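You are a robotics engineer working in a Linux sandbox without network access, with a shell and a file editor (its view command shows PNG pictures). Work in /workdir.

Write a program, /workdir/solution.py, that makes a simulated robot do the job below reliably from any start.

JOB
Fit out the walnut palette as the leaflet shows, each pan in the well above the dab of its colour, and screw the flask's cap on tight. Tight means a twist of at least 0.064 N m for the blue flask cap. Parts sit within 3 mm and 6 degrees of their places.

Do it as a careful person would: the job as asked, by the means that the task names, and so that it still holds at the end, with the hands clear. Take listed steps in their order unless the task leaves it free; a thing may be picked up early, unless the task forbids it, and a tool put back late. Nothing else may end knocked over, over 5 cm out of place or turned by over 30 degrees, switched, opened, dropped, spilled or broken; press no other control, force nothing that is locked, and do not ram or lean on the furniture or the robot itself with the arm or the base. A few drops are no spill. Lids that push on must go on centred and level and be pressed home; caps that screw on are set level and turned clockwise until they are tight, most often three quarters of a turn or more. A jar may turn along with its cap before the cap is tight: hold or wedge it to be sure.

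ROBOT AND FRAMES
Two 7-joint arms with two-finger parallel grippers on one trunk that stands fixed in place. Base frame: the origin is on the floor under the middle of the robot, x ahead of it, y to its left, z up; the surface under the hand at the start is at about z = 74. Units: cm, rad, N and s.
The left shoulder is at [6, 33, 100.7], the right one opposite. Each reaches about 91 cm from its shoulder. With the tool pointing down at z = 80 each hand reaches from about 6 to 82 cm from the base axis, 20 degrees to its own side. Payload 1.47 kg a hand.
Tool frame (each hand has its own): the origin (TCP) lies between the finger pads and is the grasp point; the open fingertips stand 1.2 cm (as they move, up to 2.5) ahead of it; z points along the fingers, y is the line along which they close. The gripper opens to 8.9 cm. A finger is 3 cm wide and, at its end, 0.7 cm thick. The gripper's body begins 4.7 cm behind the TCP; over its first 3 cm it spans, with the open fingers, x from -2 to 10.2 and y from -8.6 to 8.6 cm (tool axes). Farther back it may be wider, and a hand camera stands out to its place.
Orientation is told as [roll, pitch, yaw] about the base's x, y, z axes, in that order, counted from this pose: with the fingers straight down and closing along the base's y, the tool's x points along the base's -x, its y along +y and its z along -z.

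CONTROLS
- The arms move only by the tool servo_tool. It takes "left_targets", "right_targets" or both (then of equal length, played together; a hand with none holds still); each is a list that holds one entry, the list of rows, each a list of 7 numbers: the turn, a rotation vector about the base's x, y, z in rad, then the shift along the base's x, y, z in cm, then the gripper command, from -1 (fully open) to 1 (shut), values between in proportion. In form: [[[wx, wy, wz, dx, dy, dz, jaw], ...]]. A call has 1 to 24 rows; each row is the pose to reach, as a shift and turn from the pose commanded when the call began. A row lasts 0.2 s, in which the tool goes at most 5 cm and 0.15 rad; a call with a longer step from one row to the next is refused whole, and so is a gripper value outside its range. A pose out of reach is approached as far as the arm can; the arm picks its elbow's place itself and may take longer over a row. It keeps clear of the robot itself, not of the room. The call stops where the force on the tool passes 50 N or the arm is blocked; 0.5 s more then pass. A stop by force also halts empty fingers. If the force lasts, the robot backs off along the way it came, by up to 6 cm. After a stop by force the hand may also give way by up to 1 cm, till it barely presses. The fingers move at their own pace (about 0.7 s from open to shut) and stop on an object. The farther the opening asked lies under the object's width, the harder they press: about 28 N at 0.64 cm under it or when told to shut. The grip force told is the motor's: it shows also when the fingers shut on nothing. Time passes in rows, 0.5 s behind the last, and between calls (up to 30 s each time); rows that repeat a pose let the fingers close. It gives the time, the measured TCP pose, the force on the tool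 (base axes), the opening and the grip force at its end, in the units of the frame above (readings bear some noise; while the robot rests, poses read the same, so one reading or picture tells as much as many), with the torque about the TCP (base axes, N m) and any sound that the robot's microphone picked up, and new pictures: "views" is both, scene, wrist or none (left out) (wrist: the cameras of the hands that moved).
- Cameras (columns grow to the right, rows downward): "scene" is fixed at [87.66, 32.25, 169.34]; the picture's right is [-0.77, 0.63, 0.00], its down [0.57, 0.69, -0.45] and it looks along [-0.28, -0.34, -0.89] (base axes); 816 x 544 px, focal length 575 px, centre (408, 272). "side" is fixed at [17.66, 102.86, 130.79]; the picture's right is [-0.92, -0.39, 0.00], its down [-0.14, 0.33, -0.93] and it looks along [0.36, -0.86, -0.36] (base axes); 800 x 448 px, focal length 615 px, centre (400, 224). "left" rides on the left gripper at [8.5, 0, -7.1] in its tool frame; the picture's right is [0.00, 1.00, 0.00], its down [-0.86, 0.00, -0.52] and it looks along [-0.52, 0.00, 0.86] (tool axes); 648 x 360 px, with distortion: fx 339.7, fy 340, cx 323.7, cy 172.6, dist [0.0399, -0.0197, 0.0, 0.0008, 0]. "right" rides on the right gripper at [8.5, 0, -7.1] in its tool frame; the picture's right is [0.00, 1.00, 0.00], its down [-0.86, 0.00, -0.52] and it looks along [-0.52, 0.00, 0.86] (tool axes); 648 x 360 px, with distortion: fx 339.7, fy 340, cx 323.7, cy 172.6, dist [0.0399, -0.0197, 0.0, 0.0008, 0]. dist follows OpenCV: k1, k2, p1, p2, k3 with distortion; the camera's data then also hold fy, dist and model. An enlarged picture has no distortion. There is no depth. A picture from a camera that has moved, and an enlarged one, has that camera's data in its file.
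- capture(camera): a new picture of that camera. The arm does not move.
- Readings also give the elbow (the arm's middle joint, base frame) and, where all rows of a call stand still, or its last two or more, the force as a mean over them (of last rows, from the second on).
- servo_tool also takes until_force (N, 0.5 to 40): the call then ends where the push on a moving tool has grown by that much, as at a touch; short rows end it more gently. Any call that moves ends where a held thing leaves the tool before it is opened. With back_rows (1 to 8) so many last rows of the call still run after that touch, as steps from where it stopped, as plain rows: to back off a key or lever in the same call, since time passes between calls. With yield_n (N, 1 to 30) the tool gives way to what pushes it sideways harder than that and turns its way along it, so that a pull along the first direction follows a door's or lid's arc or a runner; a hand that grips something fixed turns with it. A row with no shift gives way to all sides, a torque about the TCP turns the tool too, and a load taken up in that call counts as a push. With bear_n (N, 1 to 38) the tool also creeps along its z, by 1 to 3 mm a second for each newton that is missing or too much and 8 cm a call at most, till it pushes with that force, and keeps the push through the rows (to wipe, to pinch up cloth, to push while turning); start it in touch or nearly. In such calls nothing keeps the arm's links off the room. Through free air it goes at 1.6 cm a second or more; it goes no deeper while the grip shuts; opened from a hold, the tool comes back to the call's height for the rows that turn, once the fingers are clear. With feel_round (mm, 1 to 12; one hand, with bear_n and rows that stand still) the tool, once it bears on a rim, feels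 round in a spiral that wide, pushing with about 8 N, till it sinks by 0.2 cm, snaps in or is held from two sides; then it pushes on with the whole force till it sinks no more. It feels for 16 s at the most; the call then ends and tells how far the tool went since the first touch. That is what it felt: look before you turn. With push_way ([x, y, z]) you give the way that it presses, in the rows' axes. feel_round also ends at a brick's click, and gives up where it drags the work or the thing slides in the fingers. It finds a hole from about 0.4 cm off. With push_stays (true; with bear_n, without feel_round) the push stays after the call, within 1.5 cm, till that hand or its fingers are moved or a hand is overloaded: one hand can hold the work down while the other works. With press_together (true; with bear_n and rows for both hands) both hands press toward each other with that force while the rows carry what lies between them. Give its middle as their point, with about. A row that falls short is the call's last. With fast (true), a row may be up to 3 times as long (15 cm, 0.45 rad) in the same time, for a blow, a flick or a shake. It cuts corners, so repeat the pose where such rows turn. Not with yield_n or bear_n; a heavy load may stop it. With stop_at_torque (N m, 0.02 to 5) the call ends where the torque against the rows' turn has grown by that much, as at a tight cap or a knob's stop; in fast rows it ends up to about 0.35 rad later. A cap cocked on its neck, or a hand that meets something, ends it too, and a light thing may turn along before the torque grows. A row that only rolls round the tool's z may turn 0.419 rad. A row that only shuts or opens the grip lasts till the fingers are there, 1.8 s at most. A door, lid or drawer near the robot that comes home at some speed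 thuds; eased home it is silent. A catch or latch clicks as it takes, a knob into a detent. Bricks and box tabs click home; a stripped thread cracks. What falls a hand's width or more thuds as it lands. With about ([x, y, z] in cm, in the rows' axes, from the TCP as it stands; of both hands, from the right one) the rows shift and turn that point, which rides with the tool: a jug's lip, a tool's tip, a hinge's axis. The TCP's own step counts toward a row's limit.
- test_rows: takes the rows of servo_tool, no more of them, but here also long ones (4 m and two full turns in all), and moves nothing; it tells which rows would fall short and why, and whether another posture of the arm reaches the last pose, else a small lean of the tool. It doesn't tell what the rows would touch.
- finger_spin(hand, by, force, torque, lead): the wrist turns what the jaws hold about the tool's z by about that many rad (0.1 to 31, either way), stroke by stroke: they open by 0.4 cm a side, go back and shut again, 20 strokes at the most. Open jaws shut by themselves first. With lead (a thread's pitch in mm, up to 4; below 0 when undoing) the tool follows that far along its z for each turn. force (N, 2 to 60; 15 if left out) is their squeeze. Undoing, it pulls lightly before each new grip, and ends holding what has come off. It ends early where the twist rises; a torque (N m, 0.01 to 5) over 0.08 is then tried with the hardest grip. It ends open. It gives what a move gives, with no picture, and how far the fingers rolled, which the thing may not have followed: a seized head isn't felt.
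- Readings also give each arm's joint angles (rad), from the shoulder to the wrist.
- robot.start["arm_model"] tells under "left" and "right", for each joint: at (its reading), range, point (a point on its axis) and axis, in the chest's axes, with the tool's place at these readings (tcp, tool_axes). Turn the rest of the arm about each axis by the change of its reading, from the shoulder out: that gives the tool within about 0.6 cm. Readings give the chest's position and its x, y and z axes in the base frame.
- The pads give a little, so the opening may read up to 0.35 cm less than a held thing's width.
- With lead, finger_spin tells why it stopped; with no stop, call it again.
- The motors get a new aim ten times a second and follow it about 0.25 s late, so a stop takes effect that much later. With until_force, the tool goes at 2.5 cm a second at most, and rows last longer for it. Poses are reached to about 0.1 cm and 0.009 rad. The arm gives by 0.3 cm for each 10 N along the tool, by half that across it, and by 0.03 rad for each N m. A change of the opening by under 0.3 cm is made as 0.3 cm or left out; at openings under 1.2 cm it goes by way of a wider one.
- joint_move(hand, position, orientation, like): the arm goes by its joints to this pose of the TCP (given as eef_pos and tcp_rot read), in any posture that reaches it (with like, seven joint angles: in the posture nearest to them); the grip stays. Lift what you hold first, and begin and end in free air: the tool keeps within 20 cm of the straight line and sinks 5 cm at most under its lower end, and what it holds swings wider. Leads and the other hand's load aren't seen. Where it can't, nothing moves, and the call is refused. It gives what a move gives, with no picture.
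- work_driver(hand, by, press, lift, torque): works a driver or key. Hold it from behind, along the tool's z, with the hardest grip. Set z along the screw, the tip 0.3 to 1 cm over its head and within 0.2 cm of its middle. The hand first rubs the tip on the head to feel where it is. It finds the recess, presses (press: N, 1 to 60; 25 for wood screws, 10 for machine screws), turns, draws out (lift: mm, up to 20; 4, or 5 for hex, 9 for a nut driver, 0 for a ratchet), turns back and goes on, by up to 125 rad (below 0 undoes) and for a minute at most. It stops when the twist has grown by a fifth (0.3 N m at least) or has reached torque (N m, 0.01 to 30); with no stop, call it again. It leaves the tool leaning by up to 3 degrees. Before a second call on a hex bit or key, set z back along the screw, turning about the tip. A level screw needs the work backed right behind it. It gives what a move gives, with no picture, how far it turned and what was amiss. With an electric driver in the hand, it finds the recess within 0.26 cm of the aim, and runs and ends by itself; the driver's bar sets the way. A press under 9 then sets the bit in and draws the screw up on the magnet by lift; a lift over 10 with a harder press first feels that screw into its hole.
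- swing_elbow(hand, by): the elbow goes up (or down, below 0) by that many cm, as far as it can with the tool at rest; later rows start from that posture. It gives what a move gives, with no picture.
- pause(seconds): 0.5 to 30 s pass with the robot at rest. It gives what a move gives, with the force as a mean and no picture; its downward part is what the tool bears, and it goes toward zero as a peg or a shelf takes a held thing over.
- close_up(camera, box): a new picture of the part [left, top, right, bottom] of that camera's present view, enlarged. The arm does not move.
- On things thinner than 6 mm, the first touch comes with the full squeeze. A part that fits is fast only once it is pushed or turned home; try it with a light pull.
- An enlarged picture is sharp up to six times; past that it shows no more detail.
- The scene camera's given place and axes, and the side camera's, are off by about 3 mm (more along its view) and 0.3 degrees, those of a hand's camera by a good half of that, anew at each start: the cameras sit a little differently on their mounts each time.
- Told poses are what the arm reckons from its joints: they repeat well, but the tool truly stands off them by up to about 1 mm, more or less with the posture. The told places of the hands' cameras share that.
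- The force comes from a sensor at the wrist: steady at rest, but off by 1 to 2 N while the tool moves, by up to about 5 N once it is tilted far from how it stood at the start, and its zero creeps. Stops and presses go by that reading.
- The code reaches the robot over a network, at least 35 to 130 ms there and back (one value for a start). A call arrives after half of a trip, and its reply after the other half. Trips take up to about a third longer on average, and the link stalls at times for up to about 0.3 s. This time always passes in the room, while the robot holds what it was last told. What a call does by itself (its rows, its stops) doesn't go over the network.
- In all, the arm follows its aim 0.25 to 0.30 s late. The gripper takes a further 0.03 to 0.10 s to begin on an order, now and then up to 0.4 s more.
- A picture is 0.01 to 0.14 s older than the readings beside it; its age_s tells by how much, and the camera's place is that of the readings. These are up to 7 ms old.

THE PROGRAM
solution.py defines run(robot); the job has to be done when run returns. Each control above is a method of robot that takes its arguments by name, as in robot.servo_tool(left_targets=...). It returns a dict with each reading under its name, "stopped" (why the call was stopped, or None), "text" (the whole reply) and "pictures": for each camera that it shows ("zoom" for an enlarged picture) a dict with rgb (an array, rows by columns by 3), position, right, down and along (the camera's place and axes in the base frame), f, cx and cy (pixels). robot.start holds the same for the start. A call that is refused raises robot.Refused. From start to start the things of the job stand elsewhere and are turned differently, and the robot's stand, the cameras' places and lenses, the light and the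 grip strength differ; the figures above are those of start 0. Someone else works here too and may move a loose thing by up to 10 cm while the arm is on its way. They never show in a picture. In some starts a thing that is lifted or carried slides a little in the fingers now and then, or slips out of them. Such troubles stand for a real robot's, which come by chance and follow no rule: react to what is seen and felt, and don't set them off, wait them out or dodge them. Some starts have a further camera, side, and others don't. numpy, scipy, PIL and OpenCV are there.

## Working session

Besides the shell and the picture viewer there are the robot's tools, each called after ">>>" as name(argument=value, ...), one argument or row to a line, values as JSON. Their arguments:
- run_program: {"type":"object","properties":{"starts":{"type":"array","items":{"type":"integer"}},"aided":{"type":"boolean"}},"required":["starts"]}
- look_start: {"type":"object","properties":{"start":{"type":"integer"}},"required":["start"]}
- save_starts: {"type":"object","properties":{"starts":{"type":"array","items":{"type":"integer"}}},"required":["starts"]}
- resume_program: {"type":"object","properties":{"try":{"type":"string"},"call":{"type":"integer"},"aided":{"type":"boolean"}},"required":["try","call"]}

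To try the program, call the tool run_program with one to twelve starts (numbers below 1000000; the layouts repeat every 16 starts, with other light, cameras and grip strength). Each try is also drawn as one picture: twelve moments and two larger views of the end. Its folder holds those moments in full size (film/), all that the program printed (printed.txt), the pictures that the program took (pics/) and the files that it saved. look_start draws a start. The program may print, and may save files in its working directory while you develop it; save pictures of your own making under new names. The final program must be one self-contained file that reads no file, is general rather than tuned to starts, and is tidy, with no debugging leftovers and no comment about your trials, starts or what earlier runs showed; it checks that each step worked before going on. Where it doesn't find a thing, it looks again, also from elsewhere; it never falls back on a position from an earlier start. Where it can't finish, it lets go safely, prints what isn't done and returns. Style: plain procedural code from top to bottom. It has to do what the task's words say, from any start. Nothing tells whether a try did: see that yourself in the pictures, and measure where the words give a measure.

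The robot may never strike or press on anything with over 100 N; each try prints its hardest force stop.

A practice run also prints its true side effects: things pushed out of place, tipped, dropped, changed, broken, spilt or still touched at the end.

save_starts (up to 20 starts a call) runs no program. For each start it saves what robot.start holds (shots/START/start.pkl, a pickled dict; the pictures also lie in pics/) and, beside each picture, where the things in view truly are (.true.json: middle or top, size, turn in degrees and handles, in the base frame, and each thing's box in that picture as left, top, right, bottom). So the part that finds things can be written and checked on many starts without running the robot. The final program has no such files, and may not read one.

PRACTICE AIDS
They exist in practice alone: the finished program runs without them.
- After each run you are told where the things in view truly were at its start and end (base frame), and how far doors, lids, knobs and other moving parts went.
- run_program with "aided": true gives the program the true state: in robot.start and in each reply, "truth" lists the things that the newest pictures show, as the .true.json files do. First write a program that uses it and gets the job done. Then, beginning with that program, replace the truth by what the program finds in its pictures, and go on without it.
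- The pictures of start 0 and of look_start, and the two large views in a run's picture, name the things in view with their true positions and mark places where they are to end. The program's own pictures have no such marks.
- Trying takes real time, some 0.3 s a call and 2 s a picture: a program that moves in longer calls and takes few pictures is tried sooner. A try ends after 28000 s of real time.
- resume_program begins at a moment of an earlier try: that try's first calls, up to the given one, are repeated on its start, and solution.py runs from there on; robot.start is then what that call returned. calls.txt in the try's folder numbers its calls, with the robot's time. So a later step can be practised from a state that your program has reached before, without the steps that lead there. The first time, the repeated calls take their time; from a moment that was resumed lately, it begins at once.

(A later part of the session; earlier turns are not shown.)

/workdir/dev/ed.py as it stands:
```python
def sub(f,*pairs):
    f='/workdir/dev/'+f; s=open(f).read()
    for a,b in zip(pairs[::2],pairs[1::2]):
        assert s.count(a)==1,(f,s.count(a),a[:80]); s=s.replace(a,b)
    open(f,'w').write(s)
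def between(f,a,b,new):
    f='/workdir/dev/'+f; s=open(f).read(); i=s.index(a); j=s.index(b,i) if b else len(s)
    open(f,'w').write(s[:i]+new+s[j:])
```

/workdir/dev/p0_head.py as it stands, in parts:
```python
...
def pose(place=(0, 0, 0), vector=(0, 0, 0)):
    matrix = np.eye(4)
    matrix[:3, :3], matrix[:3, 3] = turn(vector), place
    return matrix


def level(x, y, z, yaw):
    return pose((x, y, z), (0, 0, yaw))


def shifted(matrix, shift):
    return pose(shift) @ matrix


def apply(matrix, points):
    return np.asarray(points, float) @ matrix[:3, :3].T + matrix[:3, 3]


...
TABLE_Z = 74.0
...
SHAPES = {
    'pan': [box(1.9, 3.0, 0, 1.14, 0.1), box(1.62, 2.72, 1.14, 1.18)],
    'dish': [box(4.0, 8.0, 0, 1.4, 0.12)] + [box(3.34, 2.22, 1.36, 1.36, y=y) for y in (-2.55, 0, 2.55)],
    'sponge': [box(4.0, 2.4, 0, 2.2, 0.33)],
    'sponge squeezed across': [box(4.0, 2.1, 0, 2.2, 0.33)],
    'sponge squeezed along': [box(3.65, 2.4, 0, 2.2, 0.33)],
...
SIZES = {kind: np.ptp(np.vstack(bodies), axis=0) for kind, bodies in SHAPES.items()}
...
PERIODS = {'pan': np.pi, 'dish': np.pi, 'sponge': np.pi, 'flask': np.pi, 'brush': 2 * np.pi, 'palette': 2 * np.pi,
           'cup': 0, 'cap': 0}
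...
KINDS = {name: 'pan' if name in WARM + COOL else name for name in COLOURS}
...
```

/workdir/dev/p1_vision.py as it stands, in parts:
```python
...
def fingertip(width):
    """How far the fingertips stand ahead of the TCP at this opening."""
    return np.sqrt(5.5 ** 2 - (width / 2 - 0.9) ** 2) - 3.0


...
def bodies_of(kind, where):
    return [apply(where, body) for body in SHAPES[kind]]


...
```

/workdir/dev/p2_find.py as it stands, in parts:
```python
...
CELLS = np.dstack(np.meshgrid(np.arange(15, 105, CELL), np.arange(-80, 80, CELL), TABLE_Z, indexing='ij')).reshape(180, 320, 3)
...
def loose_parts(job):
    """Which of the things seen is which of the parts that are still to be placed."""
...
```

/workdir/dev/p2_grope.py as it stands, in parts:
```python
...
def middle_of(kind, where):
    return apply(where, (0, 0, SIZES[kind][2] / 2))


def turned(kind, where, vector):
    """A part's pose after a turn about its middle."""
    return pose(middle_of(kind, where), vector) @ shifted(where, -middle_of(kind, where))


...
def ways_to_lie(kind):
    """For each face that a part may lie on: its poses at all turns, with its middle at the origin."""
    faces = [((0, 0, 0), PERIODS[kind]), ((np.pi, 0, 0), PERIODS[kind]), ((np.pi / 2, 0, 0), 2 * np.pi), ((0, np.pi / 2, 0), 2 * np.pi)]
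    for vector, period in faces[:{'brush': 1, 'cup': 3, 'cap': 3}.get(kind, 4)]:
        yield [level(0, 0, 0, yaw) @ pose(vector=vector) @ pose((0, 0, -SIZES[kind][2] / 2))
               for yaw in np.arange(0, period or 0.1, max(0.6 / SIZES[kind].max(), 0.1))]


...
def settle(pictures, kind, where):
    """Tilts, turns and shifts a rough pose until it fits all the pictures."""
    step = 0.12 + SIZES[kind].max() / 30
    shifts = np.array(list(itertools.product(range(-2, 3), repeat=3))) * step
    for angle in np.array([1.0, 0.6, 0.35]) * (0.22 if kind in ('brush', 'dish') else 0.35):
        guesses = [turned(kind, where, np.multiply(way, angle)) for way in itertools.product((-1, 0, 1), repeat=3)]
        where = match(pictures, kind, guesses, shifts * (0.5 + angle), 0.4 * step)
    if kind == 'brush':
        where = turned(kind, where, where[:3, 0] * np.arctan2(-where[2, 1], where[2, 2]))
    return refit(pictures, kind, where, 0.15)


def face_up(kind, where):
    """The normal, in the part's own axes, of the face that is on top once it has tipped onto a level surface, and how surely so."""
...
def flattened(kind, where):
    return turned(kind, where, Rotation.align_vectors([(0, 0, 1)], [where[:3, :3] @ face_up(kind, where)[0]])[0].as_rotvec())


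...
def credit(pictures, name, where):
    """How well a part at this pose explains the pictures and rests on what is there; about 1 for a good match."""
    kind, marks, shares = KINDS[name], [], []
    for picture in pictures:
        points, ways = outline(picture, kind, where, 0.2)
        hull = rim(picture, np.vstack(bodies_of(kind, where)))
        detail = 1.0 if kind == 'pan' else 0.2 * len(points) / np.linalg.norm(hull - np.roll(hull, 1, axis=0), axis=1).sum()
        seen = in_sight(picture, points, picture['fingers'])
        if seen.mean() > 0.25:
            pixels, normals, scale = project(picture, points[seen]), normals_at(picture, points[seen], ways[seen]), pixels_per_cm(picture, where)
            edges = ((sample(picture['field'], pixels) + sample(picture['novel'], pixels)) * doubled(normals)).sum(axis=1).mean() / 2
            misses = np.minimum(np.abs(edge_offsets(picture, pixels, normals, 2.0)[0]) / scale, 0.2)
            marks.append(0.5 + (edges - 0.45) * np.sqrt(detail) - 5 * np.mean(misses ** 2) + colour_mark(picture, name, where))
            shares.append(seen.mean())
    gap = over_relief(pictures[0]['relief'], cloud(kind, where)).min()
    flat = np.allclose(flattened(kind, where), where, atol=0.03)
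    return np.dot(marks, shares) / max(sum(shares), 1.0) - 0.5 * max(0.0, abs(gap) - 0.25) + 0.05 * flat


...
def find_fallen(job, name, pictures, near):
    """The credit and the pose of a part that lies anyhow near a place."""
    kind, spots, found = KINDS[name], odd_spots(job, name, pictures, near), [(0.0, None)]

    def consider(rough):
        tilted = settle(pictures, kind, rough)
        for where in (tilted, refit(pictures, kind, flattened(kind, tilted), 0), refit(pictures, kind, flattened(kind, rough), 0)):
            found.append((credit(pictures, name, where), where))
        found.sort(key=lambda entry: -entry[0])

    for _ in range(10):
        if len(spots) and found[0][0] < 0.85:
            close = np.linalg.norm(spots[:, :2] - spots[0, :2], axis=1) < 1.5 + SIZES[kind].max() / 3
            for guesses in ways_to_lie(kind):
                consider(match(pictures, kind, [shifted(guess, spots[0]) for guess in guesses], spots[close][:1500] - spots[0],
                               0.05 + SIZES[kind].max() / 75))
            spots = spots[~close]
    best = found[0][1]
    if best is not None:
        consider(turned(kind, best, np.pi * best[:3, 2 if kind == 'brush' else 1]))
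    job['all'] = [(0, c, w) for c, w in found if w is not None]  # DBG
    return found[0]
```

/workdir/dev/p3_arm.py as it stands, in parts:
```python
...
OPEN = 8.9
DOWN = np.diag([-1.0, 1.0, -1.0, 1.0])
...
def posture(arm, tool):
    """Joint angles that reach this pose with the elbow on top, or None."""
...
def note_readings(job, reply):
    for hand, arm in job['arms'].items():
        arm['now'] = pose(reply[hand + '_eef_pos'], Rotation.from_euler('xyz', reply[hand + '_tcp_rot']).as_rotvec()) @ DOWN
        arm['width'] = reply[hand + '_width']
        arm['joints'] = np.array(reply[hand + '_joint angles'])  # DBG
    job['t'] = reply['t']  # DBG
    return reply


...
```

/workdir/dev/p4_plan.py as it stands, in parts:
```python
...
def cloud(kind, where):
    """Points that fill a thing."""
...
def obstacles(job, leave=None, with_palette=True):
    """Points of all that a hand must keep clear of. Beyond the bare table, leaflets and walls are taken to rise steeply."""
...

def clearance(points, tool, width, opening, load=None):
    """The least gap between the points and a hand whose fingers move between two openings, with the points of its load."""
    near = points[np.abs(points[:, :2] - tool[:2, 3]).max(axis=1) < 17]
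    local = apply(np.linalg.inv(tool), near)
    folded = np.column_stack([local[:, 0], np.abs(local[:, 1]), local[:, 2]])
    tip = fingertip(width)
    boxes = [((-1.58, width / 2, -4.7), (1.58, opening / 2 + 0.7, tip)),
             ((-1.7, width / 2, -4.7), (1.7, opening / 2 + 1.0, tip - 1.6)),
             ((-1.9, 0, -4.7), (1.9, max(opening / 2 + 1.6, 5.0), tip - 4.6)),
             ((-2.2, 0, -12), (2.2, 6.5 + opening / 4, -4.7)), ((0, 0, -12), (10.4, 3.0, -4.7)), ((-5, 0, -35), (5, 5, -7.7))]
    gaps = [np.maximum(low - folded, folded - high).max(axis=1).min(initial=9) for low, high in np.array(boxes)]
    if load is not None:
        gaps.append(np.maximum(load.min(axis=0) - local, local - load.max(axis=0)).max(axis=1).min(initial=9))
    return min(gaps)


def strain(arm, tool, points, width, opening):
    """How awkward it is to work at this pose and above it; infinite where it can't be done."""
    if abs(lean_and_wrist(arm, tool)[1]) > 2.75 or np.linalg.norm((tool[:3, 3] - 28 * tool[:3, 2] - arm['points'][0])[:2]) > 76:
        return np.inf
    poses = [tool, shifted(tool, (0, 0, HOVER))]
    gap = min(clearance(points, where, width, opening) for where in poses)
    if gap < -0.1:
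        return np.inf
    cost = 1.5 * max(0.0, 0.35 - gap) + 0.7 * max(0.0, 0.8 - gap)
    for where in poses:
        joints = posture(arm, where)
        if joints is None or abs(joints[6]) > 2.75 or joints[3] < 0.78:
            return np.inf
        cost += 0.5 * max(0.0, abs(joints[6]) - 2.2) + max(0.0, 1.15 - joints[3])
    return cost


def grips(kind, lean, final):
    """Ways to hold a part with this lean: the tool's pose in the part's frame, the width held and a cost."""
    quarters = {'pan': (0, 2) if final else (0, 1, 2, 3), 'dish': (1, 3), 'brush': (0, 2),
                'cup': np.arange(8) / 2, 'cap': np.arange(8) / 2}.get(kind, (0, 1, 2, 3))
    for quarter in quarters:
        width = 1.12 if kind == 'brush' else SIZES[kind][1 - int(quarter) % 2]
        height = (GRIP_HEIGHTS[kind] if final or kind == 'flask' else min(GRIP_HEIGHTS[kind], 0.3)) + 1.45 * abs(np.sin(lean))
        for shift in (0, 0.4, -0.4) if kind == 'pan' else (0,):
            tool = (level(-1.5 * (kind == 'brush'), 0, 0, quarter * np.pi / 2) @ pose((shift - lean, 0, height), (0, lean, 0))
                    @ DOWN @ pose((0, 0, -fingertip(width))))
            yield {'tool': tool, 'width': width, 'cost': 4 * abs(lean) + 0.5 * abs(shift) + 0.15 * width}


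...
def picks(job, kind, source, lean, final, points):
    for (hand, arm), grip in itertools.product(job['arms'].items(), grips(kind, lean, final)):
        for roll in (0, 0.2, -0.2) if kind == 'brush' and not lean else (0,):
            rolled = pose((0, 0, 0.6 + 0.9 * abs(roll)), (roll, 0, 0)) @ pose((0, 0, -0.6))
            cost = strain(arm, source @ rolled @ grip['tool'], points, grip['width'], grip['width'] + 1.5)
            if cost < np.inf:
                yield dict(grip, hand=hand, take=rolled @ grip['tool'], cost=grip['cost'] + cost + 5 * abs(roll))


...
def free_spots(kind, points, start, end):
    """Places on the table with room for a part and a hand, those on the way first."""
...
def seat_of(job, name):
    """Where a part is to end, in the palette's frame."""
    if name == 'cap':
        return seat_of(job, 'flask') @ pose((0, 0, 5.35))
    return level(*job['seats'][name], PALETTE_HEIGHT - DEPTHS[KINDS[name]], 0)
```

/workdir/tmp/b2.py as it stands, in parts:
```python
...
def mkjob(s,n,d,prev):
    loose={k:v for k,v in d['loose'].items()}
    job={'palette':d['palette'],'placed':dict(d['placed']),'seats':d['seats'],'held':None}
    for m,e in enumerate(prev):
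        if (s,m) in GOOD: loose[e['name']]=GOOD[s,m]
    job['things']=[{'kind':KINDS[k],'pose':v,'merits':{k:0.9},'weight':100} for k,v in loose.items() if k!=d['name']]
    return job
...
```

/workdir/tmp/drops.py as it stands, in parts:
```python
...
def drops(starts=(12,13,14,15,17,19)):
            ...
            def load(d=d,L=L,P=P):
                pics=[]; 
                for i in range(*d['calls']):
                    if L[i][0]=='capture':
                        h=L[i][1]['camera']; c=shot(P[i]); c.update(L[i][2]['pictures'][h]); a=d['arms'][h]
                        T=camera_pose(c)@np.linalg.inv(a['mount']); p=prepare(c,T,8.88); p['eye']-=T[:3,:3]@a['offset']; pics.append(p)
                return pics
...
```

```bash
cd /workdir && for d in runs/012_start* runs/010_start4; do grep -h -E "cap down|spin|SEATED cap" $d/printed.txt | sed -e 's/.*fingers rolled/   rolled/' | cut -c1-170; done; python3 - <<'EOF'
import pickle
L=pickle.load(open('/workdir/runs/012_start0/log.pkl','rb'))
r=[e for e in L if e[0]=='finger_spin'][-1]; print(r[1], r[2]['text'][-500:], r[2]['stopped'], list(r[2].keys()))
EOF
```

```text
[496 678] cap down 6.296843993123028
   rolled: 12.008 | strokes: 5 5.737104658909354
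   rolled: 2.793 | strokes: 3 | stopped: the twist at the wrist rose to the torque asked for 5.5873107859376425
[502 748] SEATED cap [-0.035 -0.08  -0.008] [ 0.004  0.003 -0.001] [0.932 0.278]
[461 629] cap down 5.821517368215405
   rolled: 12.008 | strokes: 5 5.301814274683824
   rolled: 0.367 | strokes: 2 | stopped: the twist at the wrist rose to the torque asked for 5.281806905448374
[467 688] SEATED cap [-0.02  -0.057 -0.003] [ 0.002 -0.    -0.001] [0.972 0.204]
[647 726] cap down 6.303971010690102
   rolled: 12.008 | strokes: 5 5.723655140262915
   rolled: 2.409 | strokes: 3 | stopped: the twist at the wrist rose to the torque asked for 5.563835648259833
[653 797] SEATED cap [ 0.021 -0.121 -0.01 ] [0.005 0.002 0.001] [0.943 0.278]
[515 652] cap down 6.270784512145852
   rolled: 12.008 | strokes: 6 5.570664684844873
   rolled: 2.234 | strokes: 3 | stopped: the twist at the wrist rose to the torque asked for 5.471942223100713
[521 722] SEATED cap [-0.022 -0.155 -0.012] [ 0.004 -0.002  0.   ] [0.892 0.278]
[682 772] cap down 6.30824399779374
   rolled: 2.269 | strokes: 2 | stopped: the grip shut on nothing 5.977902263986284
[687 796] SEATED cap [-0.137 -0.003  0.007] [ 0.003 -0.003  0.003] [0.242 1.   ]
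[820 951] cap down 6.36427401049281
   rolled: 12.008 | strokes: 5 5.8940954889369355
   rolled: 2.409 | strokes: 3 | stopped: the twist at the wrist rose to the torque asked for 5.814401968626905
[826 1021] SEATED cap [-0.081 -0.007 -0.005] [ 0.001 -0.002  0.001] [0.912 0.296]
[564 810] cap down 6.3518071335803405
   rolled: 3.665 | strokes: 2 | stopped: the grip shut on nothing 6.0714118348663
[569 835] SEATED cap [0.006 0.016 0.   ] [-0.     0.    -0.002] [0.441 0.259]
[668 847] cap down 6.315872109883731
   rolled: 12.008 | strokes: 5 5.956365073534371
   rolled: 2.81 | strokes: 3 | stopped: the twist at the wrist rose to the torque asked for 5.795745773645358
[674 917] SEATED cap [-0.036 -0.053 -0.003] [ 0.    -0.003 -0.002] [0.935 0.259]
[487 616] cap down 6.331103107331408
   rolled: 12.008 | strokes: 5 5.811034211868124
   rolled: 2.67 | strokes: 3 | stopped: the twist at the wrist rose to the torque asked for 5.691487370188064
[493 687] SEATED cap [-0.031 -0.048 -0.004] [ 0.001 -0.002  0.002] [0.937 0.278]
[587 718] cap down 6.31291199055493
[588 759] spin t: 758.6
[589 783] spin t: 783.3
[593 787] SEATED cap [ 0.015 -0.095 -0.007] [ 0.004  0.005 -0.003] [0.949 0.259]
{'hand': 'right', 'by': 12.0, 'force': 25.0, 'torque': 0.1, 'lead': 3.0}  83.15]
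right_tcp_rot: [-0.009, -0.014, 1.07]
right_contact_force: [-0.1, -0.4, 0.7]
right_mean force: [-0.07, -0.26, 0.65]
right_moment: [0.03, -0.01, -0.01]
right_width: 3.8
right_finger_force: 0.2
right_joint angles: [0.419, 0.574, -0.33, 1.689, 0.234, 0.901, 2.066]
right_elbow: [25.0, -26.41, 122.6]
chest position: [-0.01, -0.0, 100.72]
chest axes: [[1.0, 0.0, 0.0], [0.0, 1.0, 0.0], [0.0, 0.0, 1.0]]
fingers rolled: 2.793
strokes: 3
stopped: the twist at the wrist rose to the torque asked for the twist at the wrist rose to the torque asked for ['stopped', 'text', 't', 'left_eef_pos', 'left_tcp_rot', 'left_contact_force', 'left_mean force', 'left_moment', 'left_width', 'left_finger_force', 'left_joint angles', 'left_elbow', 'right_eef_pos', 'right_tcp_rot', 'right_contact_force', 'right_mean force', 'right_moment', 'right_width', 'right_finger_force', 'right_joint angles', 'right_elbow', 'chest position', 'chest axes', 'fingers rolled', 'strokes', 'truth', 'pictures']
```

```bash
cd /workdir && python3 - <<'EOF'
exec(open('/workdir/dev/ed.py').read())
f='p2_grope.py'
sub(f,"""    for vector, period in faces[:{'brush': 1, 'cup': 3, 'cap': 3}.get(kind, 4)]:
""","""    if kind == 'brush':
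        faces = [((0, slope, 0), 2 * np.pi) for slope in (0, 0.16, -0.16)]
    for vector, period in faces[:4 if PERIODS[kind] else 3]:
""",
"max(0.6 / SIZES[kind].max(), 0.1)","max(0.6 / SIZES[kind].max(), 0.08)",
"+ 0.05 * flat","+ 0.05 * flat + 0.02 * abs(where[2, 2])",
"""    for _ in range(10):
        if len(spots)""","""    consider(job['palette'] @ seat_of(job, name))
    for _ in range(10):
        if len(spots)""",
"""near), [(0.0, None)]""","""near), []""",
"""    best = found[0][1]
    if best is not None:
        consider(turned(kind, best, np.pi * best[:3, 2 if kind == 'brush' else 1]))
    job['all'] = [(0, c, w) for c, w in found if w is not None]  # DBG
    return found[0]
""","""    consider(turned(kind, found[0][1], np.pi * found[0][1][:3, 2 if kind == 'brush' else 1]))
    job['all'] = [(0, c, w) for c, w in found]  # DBG
    score, where = found[0]
    return score, turned(kind, where, np.pi * where[:3, 0]) if kind == 'sponge' and where[2, 2] < 0 else where
""")
sub('p3_arm.py',"""        arm['width'] = reply[hand + '_width']
""","""        arm['width'], arm['squeeze'] = reply[hand + '_width'], reply[hand + '_finger_force']
""")
f='p4_plan.py'
between(f,"def clearance","def strain",'''def hand_boxes(width, opening):
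    """Lowest and highest corners of boxes round one half of a hand whose fingers move between two openings."""
    tip = fingertip(width)
    return np.array([((-1.58, width / 2, -4.7), (1.58, opening / 2 + 0.7, tip)),
                     ((-1.7, width / 2, -4.7), (1.7, opening / 2 + 1.0, tip - 1.6)),
                     ((-1.9, 0, -4.7), (1.9, max(opening / 2 + 1.6, 5.0), tip - 4.6)),
                     ((-2.2, 0, -12), (2.2, 6.5 + opening / 4, -4.7)), ((0, 0, -12), (10.4, 3.0, -4.7)), ((-5, 0, -35), (5, 5, -7.7))])


def headroom(tool, width, opening):
    """How high the hand's lowest corner is over the table."""
    boxes = hand_boxes(width, opening)
    boxes[:, 0, 1] = -boxes[:, 1, 1]
    return tool[2, 3] + (boxes * tool[2, :3]).min(axis=1).sum(axis=1).min() - TABLE_Z


def clearance(points, tool, width, opening, load=None):
    """The least gap between the points and a hand, with the points of its load."""
    near = points[np.abs(points[:, :2] - tool[:2, 3]).max(axis=1) < 17]
    local = apply(np.linalg.inv(tool), near)
    folded = np.column_stack([local[:, 0], np.abs(local[:, 1]), local[:, 2]])
    gaps = [np.maximum(low - folded, folded - high).max(axis=1).min(initial=9) for low, high in hand_boxes(width, opening)]
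    if load is not None:
        gaps.append(np.maximum(load.min(axis=0) - local, local - load.max(axis=0)).max(axis=1).min(initial=9))
    return min(gaps)


def crowding(gap):
    return np.inf if gap < -0.1 else 1.5 * max(0.0, 0.35 - gap) + 0.7 * max(0.0, 0.8 - gap)


''')
sub(f,"""    gap = min(clearance(points, where, width, opening) for where in poses)
    if gap < -0.1:
        return np.inf
    cost = 1.5 * max(0.0, 0.35 - gap) + 0.7 * max(0.0, 0.8 - gap)
    for where in poses:
        joints = posture(arm, where)
""","""    cost = crowding(min(clearance(points, where, width, opening) for where in poses))
    for where in poses:
        joints = posture(arm, where) if cost < np.inf else None
""",
"yield {'tool': tool, 'width': width, 'cost'","yield {'tool': tool, 'width': width, 'opening': width + 1.5, 'cost'",
"grip['width'], grip['width'] + 1.5)","grip['width'], grip['opening'])",
"seat_of(job, 'flask') @ pose((0, 0, 5.35))","seat_of(job, 'flask') @ pose((0, 0, 5.3))")
open('/workdir/dev/p4_rescue.py','w').write('''

# ---------------------------------------------------------------- planning for parts that have fallen

def closing_axes(kind, source):
    """The nearly level lines along which the fingers may close on a part, each with the part's width there."""
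    if PERIODS[kind]:
        axes = [(np.eye(3)[i], 1.12 if kind == 'brush' else SIZES[kind][i]) for i in {'brush': [1], 'flask': [0, 1]}.get(kind, range(3))]
    else:
        angles = np.arctan2(source[2, 1], source[2, 0]) + np.arange(4) * np.pi / 4
        axes = [((np.cos(angle), np.sin(angle), 0), SIZES[kind][0]) for angle in angles] + [((0, 0, 1), SIZES[kind][2])]
    return [(sign * source[:3, :3] @ axis, width) for axis, width in axes for sign in (1, -1) if abs(source[2, :3] @ axis) < 0.6]


def downward(across):
    """The steepest way down that is square to the line along which the fingers close."""
    way = np.array([0, 0, -1]) + across[2] * across
    return way / np.linalg.norm(way)


def rescue_grips(kind, source, points):
    """The better ways to grip a part that lies anyhow, for each line of closing and each lean."""
    body, own = max(SHAPES[kind], key=lambda body: np.ptp(body, axis=0).prod()), cloud(kind, source)
    middle, half = (body.max(axis=0) + body.min(axis=0)) / 2, np.ptp(body, axis=0) / 2
    flat = np.array((1, 0.3, 0.3) if kind == 'brush' else (1, 1, 1) if PERIODS[kind] else (0.3, 0.3, 1))
    flesh = apply(source, middle + half * flat * np.array(list(itertools.product(np.linspace(-0.85, 0.85, 6), repeat=3))))
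    near = points[np.linalg.norm(points[:, :2] - source[:2, 3], axis=1) < 16]
    for across, width in closing_axes(kind, source):
        base, tip, options = pose(apply(source, middle)), fingertip(width), []
        base[:3, :3] = np.column_stack([np.cross(across, downward(across)), across, downward(across)])
        foot = apply(np.linalg.inv(base), own)[:, 2].max()
        for lean, height, shift in itertools.product((0, 0.25, -0.25, 0.5, -0.5, 0.75, 1.0), (0.05, 0.25, 0.55, 0.9, 1.4, 2.0, 2.7),
                                                     (0, 0.5, -0.5, 1.0, -1.0, 1.6, -1.6, 2.4, -2.4)):
            tool = base @ pose((shift + lean, 0, foot - height - 1.45 * abs(np.sin(lean))), (0, lean, 0)) @ pose((0, 0, -tip))
            x, _, z = apply(np.linalg.inv(tool), flesh).T
            bite = np.mean((np.abs(x) < 1.5) & (z < tip - 0.05))
            if bite > 0.1 and headroom(tool, width, width + 1.0) > 0.0 and clearance(own, tool, width + 1.0, width + 1.0) > 0.3:
                options.append((lean, tool, bite))
        most, ranked = max((bite for _, _, bite in options), default=0), {}
        for (lean, tool, bite), opening in itertools.product(options, np.minimum(width + np.array([1.5, 0.8]), OPEN)):
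            if bite > (0.25 if flat.min() == 1 else 0.55) * most:
                cost = 2 * (1 - bite / most) + abs(lean) + 3 * abs(across[2]) + 0.5 * (width + 1.5 - opening)
                cost += 2 * max(0.0, 0.2 - headroom(tool, width, opening))
                grip = {'take': np.linalg.inv(source) @ tool, 'width': width, 'opening': opening, 'cost': cost}
                ranked.setdefault(lean, []).append((cost + crowding(clearance(near, tool, width, opening)), grip))
        for entries in ranked.values():
            yield from [grip for cost, grip in sorted(entries, key=lambda entry: entry[0])[:4] if cost < np.inf]


def landings(kind, held, width):
    """Costs and poses, over the origin, in which to set a held part down so that it ends as nearly upright as it can."""
    options = []
    for lean in np.arange(-0.55, 1.11, 0.05):
        tool = DOWN @ pose(vector=(0, lean, 0))
        where, (face, sure) = tool @ held, face_up(kind, tool @ held)
        lowest = np.vstack(bodies_of(kind, where))[:, 2].min()
        fall = max(0.0, 0.1 + lowest - TABLE_Z - headroom(tool, width, width + 0.7))
        turns = 1 - (abs(face[2]) if kind == 'sponge' else face[2])
        if sure > 0.3 and fall < 0.9:
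            cost = 8 * turns + 3 * np.arccos(min(where[2, :3] @ face, 1)) + 2 * fall + abs(lean) + 0.3 * np.abs(face) @ SIZES[kind]
            options.append((cost, shifted(where, (*-middle_of(kind, where)[:2], TABLE_Z + fall - lowest))))
    return sorted(options, key=lambda option: option[0])[:9:2]


def best_landing(arm, options, held, width, points, spots, limit=np.inf):
    """The cost and the pose of the landing that suits this arm best, if one costs less than the limit."""
    best = (limit, None)
    for (cost, where), (rank, spot), yaw in itertools.product(options, enumerate(spots), np.arange(8) * np.pi / 4):
        if cost + 0.2 * rank < best[0] - 0.1:
            goal = level(*spot, 0, yaw) @ where
            total = cost + 0.2 * rank + strain(arm, goal @ np.linalg.inv(held), points, width, width + 0.7)
            best = (total, goal) if total < best[0] else best
    return best


def rescue(job, name, source):
    """The move that takes a part which lies anyhow to a free spot, turning it up on the way; or None."""
    kind, points = KINDS[name], obstacles(job, name)
    spots, tries, best, limit = free_spots(kind, points, source, source)[:9:3], [], None, np.inf
    for grip in rescue_grips(kind, source, points):
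        options = landings(kind, np.linalg.inv(grip['take']), grip['width'])
        tries += [(grip['cost'] + options[0][0], grip, options)] if options else []
    for (least, grip, options), (hand, arm) in itertools.product(sorted(tries, key=lambda entry: entry[0]), job['arms'].items()):
        cost = grip['cost'] + (strain(arm, source @ grip['take'], points, grip['width'], grip['opening']) if least < limit else np.inf)
        if cost < np.inf:
            onward, goal = best_landing(arm, options, np.linalg.inv(grip['take']), grip['width'], points, spots, limit - cost)
            if goal is not None:
                best, limit = dict(grip, tool=grip['take'], hand=hand, goal=goal, final=False, cost=cost + onward), cost + onward
    return best
''')
EOF
cat > tmp/b5.py <<'EOF'
exec(open('/workdir/tmp/b2.py').read())
for s,n,d,load,tr,prev in drops(starts):
    name=d['name']; kind=KINDS[name]
    if only and kind not in only and '%d'%n not in only: continue
    if not os.path.exists('/workdir/tmp/f_%d_%d.pkl'%(s,n)): continue
    c,W,_=pickle.load(open('/workdir/tmp/f_%d_%d.pkl'%(s,n),'rb'))
    if kind=='sponge' and W[2,2]<0: W=turned(kind,W,np.pi*W[:3,0])
    job=mkjob(s,n,d,prev); job['arms']=d['arms']; job['seen']=np.ones(CELLS.shape[:2],int); job['bare']=(CELLS[...,0]<84).astype(int)
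    out=[]; t0=time.process_time()
    for k in range(3):
        m=rescue(job,name,W)
        if not m: out.append('NONE'); break
        T=W@m['take']; G=m['goal']@m['take']
        out.append('%s w%.1f o%.1f c%.1f lean %.2f->%.2f tilt %d->%d fall %.1f'%(m['hand'][0],m['width'],m['opening']-m['width'],m['cost'],np.arcsin(T[2,0]),np.arcsin(G[2,0]),np.degrees(np.arccos(W[2,2])),np.degrees(np.arccos(min(1,m['goal'][2,2]))),np.vstack(bodies_of(kind,m['goal']))[:,2].min()-74))
        W=flattened(kind,m['goal']); W=shifted(W,(0,0,74-np.vstack(bodies_of(kind,W))[:,2].min()))
        if W[2,2]>0.9 or kind=='sponge' and W[2,2]<-0.9: break
    print(s,n,name,'%.0fs'%(time.process_time()-t0),' | '.join(out),flush=True)
EOF
(python3 tmp/b2.py 12,13,14 > tmp/o1 2>&1 & python3 tmp/b2.py 15,17,19 > tmp/o2 2>&1; wait); cat tmp/o1 tmp/o2 | cut -d'|' -f1 | paste - - - 
```

```text
12 0 blue 4 27s 26 -> 0.80/27/0.2 	12 1 teal 4 5s 0 -> 0.86/0/0.2 	12 2 green 4 5s 0 -> 0.96/0/0.1 
12 3 sponge 4 4s 90 -> 1.01/89/0.3 	12 4 cup 4 2s 0 -> 0.96/0/0.1 	12 5 dish 4 8s 0 -> 1.06/0/0.2 
12 6 cap 4 4s None -> 1.00/136/- 	12 7 flask 4 40s 90 -> 0.76/89/0.2 	12 8 brush 4 22s 50 -> 0.78/0/0.4 
13 0 blue 4 5s 0 -> 1.06/0/0.2 	13 1 teal 4 5s 0 -> 0.92/0/0.2 	13 2 green 4 5s 19 -> 0.88/17/0.2 
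13 3 sponge 4 4s 180 -> 1.00/1/0.2 	13 4 cup 4 4s 0 -> 0.99/0/0.1 	13 5 dish 4 7s 0 -> 1.08/0/0.1 
13 6 cap 4 8s None -> 1.09/179/- 	13 7 flask 4 6s 90 -> 1.06/89/0.2 	13 8 brush 4 28s 9 -> 0.82/8/0.2 
14 0 blue 4 5s 0 -> 0.92/0/0.3 	14 1 teal 4 4s 0 -> 0.89/0/0.3 	14 2 green 4 5s None -> 0.97/179/- 
14 3 sponge 4 4s None -> 1.04/1/- 	14 4 dish 4 7s None -> 1.15/0/- 	14 5 cap 4 3s None -> 1.05/90/- 
14 6 flask 4 34s None -> 0.81/89/- 	/workdir/tmp/b2.py:22: RuntimeWarning: invalid value encountered in arccos	  def desc(c,W): return '%.2f/%d/%s'%(c,np.degrees(np.arccos(W[2,2])),'%.1f'%np.linalg.norm(middle_of(kind,W)-t['centre']) if t else '-')
Traceback (most recent call last):	  File "/workdir/tmp/b2.py", line 23, in <module>	    print(s,n,name,len(ps),'%.0fs'%(time.process_time()-t0),t and t['tilt'],'->',W is not None and desc(c,W),'
15 1 teal 4 5s 180 -> 1.10/178/0.1 	15 2 sponge 4 4s 90 -> 1.03/89/0.1 	15 3 cup 4 4s 0 -> 1.01/0/0.1 
15 4 dish 4 8s 6 -> 1.06/5/0.1 	15 5 cap 4 4s None -> 0.96/90/- 	15 6 flask 4 6s 90 -> 0.85/89/0.2 
17 0 blue 4 26s 180 -> 0.76/179/0.3 	17 1 teal 4 8s 180 -> 0.94/179/0.3 	17 2 green 4 10s 0 -> 0.98/0/0.3 
17 3 sponge 4 4s 0 -> 1.01/1/0.3 	17 4 cup 4 23s 21 -> 0.82/22/0.2 	17 5 dish 4 7s 0 -> 1.08/0/0.3 
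17 6 cap 4 4s None -> 0.92/88/- 	17 7 flask 4 39s 90 -> 0.66/90/0.3 	/workdir/tmp/b2.py:22: RuntimeWarning: invalid value encountered in arccos
  def desc(c,W): return '%.2f/%d/%s'%(c,np.degrees(np.arccos(W[2,2])),'%.1f'%np.linalg.norm(middle_of(kind,W)-t['centre']) if t else '-')	Traceback (most recent call last):	  File "/workdir/tmp/b2.py", line 23, in <module>
    print(s,n,name,len(ps),'%.0fs'%(time.process_time()-t0),t and t['tilt'],'->',W is not None and desc(c,W),'	                                                                                                                           ~~~~^^^^^	  File "/workdir/tmp/b2.py", line 22, in desc
    def desc(c,W): return '%.2f/%d/%s'%(c,np.degrees(np.arccos(W[2,2])),'%.1f'%np.linalg.norm(middle_of(kind,W)-t['centre']) if t else '-')	                          ~~~~~~~~~~~~^~~~~~~~~~~~~~~~~~~~~~~~~~~~~~~~~~~~~~~~~~~~~~~~~~~~~~~~~~~~~~~~~~~~~~~~~~~~~~~~~~~~~~~~~~~~~~~~~~~~~	ValueError: cannot convert float NaN to integer
```

```bash
cd /workdir && (python3 tmp/b5.py 12,13,14 > tmp/o1 2>&1 & python3 tmp/b5.py 15,17,19 > tmp/o2 2>&1; wait); cat tmp/o1 tmp/o2
```

```text
12 0 blue 2s r w3.0 o1.5 c2.1 lean 0.00->0.35 tilt 27->7 fall 0.0
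12 1 teal 2s l w3.0 o1.5 c1.0 lean -0.00->0.00 tilt 0->0 fall 0.1
12 2 green 1s l w3.0 o1.5 c0.6 lean 0.00->0.00 tilt 0->0 fall 0.1
12 3 sponge 2s r w4.0 o1.5 c3.7 lean 1.00->-0.40 tilt 89->169 fall 0.0
12 4 cup 4s l w3.8 o1.5 c2.3 lean 0.00->0.00 tilt 0->0 fall 0.0
12 5 dish 2s r w4.0 o1.5 c0.8 lean 0.00->0.00 tilt 0->0 fall 0.1
12 6 cap 1s NONE
12 7 flask 1s r w4.4 o1.5 c4.9 lean -0.25->1.10 tilt 89->12 fall -0.0
12 8 brush 1s l w1.1 o1.5 c0.4 lean -0.00->0.00 tilt 0->0 fall 0.0
13 0 blue 2s r w1.9 o1.5 c1.0 lean 0.00->0.00 tilt 0->0 fall 0.1
13 1 teal 2s r w3.0 o1.5 c1.2 lean -0.00->0.00 tilt 0->0 fall 0.1
13 2 green 2s r w1.9 o1.5 c2.4 lean 0.00->0.15 tilt 17->1 fall 0.0
13 3 sponge 2s r w4.0 o1.5 c1.8 lean -0.00->0.00 tilt 1->0 fall 0.0
13 4 cup 4s r w3.8 o1.5 c1.4 lean 0.00->0.00 tilt 0->0 fall 0.0
13 5 dish 1s r w4.0 o1.5 c0.9 lean -0.00->0.00 tilt 0->0 fall 0.1
13 6 cap 2s l w2.5 o1.5 c11.4 lean 1.00->-0.30 tilt 179->105 fall 0.0 | r w2.5 o1.5 c3.3 lean -0.25->0.80 tilt 90->29 fall 0.0
13 7 flask 1s r w4.4 o1.5 c4.4 lean -0.50->1.00 tilt 89->4 fall 0.0
13 8 brush 2s r w1.1 o1.5 c1.4 lean -0.25->-0.10 tilt 8->0 fall 0.0
14 0 blue 2s l w1.9 o1.5 c0.8 lean 0.00->0.00 tilt 0->0 fall 0.1
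14 1 teal 1s l w1.9 o1.5 c1.3 lean 0.00->0.00 tilt 0->0 fall 0.1
14 2 green 3s l w1.9 o1.5 c11.8 lean 1.00->-0.55 tilt 179->91 fall 0.0 | r w1.9 o1.5 c3.6 lean -0.00->1.10 tilt 90->26 fall 0.1
14 3 sponge 2s r w2.4 o1.5 c1.0 lean -0.00->0.00 tilt 1->1 fall 0.1
14 4 dish 2s r w4.0 o1.5 c1.2 lean -0.00->0.00 tilt 0->0 fall 0.0
14 5 cap 1s l w2.5 o1.5 c3.2 lean -0.50->0.65 tilt 90->24 fall 0.0
14 6 flask 2s l w4.4 o1.5 c4.5 lean -0.50->1.05 tilt 89->1 fall 0.0
14 7 brush 1s l w1.1 o1.5 c1.2 lean -0.00->0.10 tilt 6->0 fall 0.0
15 0 blue 1s l w1.9 o1.5 c0.4 lean 0.00->0.00 tilt 0->0 fall 0.0
15 1 teal 3s r w1.9 o1.5 c12.7 lean -0.50->1.05 tilt 178->89 fall 0.0 | r w1.9 o1.5 c3.4 lean 0.00->1.10 tilt 90->26 fall 0.1
15 2 sponge 2s r w4.0 o1.5 c3.5 lean -0.25->1.10 tilt 89->12 fall 0.1
15 3 cup 2s l w3.8 o1.5 c1.4 lean -0.00->0.00 tilt 0->0 fall 0.0
15 4 dish 3s l w4.0 o1.5 c1.9 lean 0.00->-0.05 tilt 5->3 fall 0.0
15 5 cap 2s l w2.5 o1.5 c4.3 lean -0.00->1.10 tilt 90->27 fall 0.0
15 6 flask 1s r w4.4 o1.5 c4.3 lean -0.50->1.05 tilt 89->1 fall 0.0
17 0 blue 3s r w1.9 o1.5 c12.5 lean -0.50->1.05 tilt 179->91 fall -0.0 | l w1.9 o1.5 c3.4 lean -0.00->1.10 tilt 90->26 fall 0.1
17 1 teal 3s l w1.9 o1.5 c11.7 lean -0.50->1.05 tilt 179->91 fall -0.0 | l w1.9 o1.5 c3.4 lean 0.00->1.10 tilt 90->26 fall 0.1
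17 2 green 1s r w3.0 o1.5 c0.5 lean -0.00->0.00 tilt 0->0 fall 0.1
17 3 sponge 2s r w2.4 o1.5 c0.9 lean -0.00->0.00 tilt 1->1 fall 0.1
17 4 cup 4s r w3.8 o1.5 c2.0 lean -0.00->-0.40 tilt 22->0 fall 0.0
17 5 dish 2s r w4.0 o1.5 c1.2 lean -0.00->0.00 tilt 0->0 fall 0.0
17 6 cap 1s l w2.5 o1.5 c3.5 lean 0.00->1.10 tilt 88->25 fall 0.0
17 7 flask 0s NONE
17 8 brush 1s r w1.1 o1.5 c0.6 lean -0.00->0.00 tilt 0->0 fall 0.0
19 0 blue 2s l w3.0 o1.5 c1.3 lean -0.00->0.00 tilt 0->0 fall -0.0
19 1 teal 2s r w3.0 o1.5 c4.1 lean 1.00->-0.15 tilt 90->24 fall 0.0
19 2 green 2s l w1.9 o1.5 c1.3 lean -0.00->0.00 tilt 0->0 fall 0.0
19 4 cup 3s r w3.8 o1.5 c1.7 lean 0.00->0.00 tilt 0->0 fall 0.0
19 5 dish 1s l w8.0 o0.9 c2.9 lean -0.00->-0.15 tilt 34->25 fall 0.0
19 6 cap 2s r w2.5 o1.5 c3.2 lean 0.00->1.10 tilt 76->13 fall 0.0
19 7 flask 1s l w4.4 o1.5 c4.4 lean -0.50->1.00 tilt 87->1 fall 0.0
19 8 brush 1s NONE
```

```bash
cd /workdir && sed -i 's/np.arccos(W\[2,2\])/np.arccos(np.clip(W[2,2],-1,1))/' tmp/b2.py tmp/b5.py && cat > tmp/b6.py <<'EOF'
exec(open('/workdir/tmp/b2.py').read())
for s,n,d,load,tr,prev in drops([17]):
    if n!=7: continue
    name=d['name']; kind=KINDS[name]
    c,W,_=pickle.load(open('/workdir/tmp/f_%d_%d.pkl'%(s,n),'rb'))
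    job=mkjob(s,n,d,prev); job['arms']=d['arms']; job['seen']=np.ones(CELLS.shape[:2],int); job['bare']=(CELLS[...,0]<84).astype(int)
    print(np.linalg.inv(job['palette'])@W); pts=obstacles(job,name); print(closing_axes(kind,W)); print({k:apply(np.linalg.inv(job['palette']),t['pose'][:3,3]) for k,t in loose_parts(job).items()})
    G=list(rescue_grips(kind,W,pts)); print(len(G))
    for g in G[:8]: print(g['cost'],len(landings(kind,np.linalg.inv(g['take']),g['width'])),[strain(a,W@g['take'],pts,g['width'],g['opening']) for a in job['arms'].values()])
EOF
python3 tmp/b6.py 17; python3 tmp/b2.py 17,19 brush | cut -c1-200
```

```text
[[-0.043 -0.049  0.998  1.793]
 [ 0.613  0.788  0.065 -9.823]
 [-0.789  0.614 -0.004  2.447]
 [ 0.     0.     0.     1.   ]]
[]
{'green': array([-1.122, 14.219, -0.111]), 'sponge': array([-1.154, 19.042, -0.12 ]), 'brush': array([-25.461,  18.837,  -0.111]), 'cup': array([-25.075, -89.444,   0.119])}
0
17 8 brush 4 25s 86 -> 0.60/9/0.4 | 0.46/0/4.4 0.37/0/14.1 far 0.47/7/2.5[-1.7 13.5  1.6]
19 8 brush 2 13s 134 -> 0.68/11/0.5 | 0.61/0/6.7 0.59/0/13.8 far 0.61/0/6.7[-14.5   7.    2.4]
```

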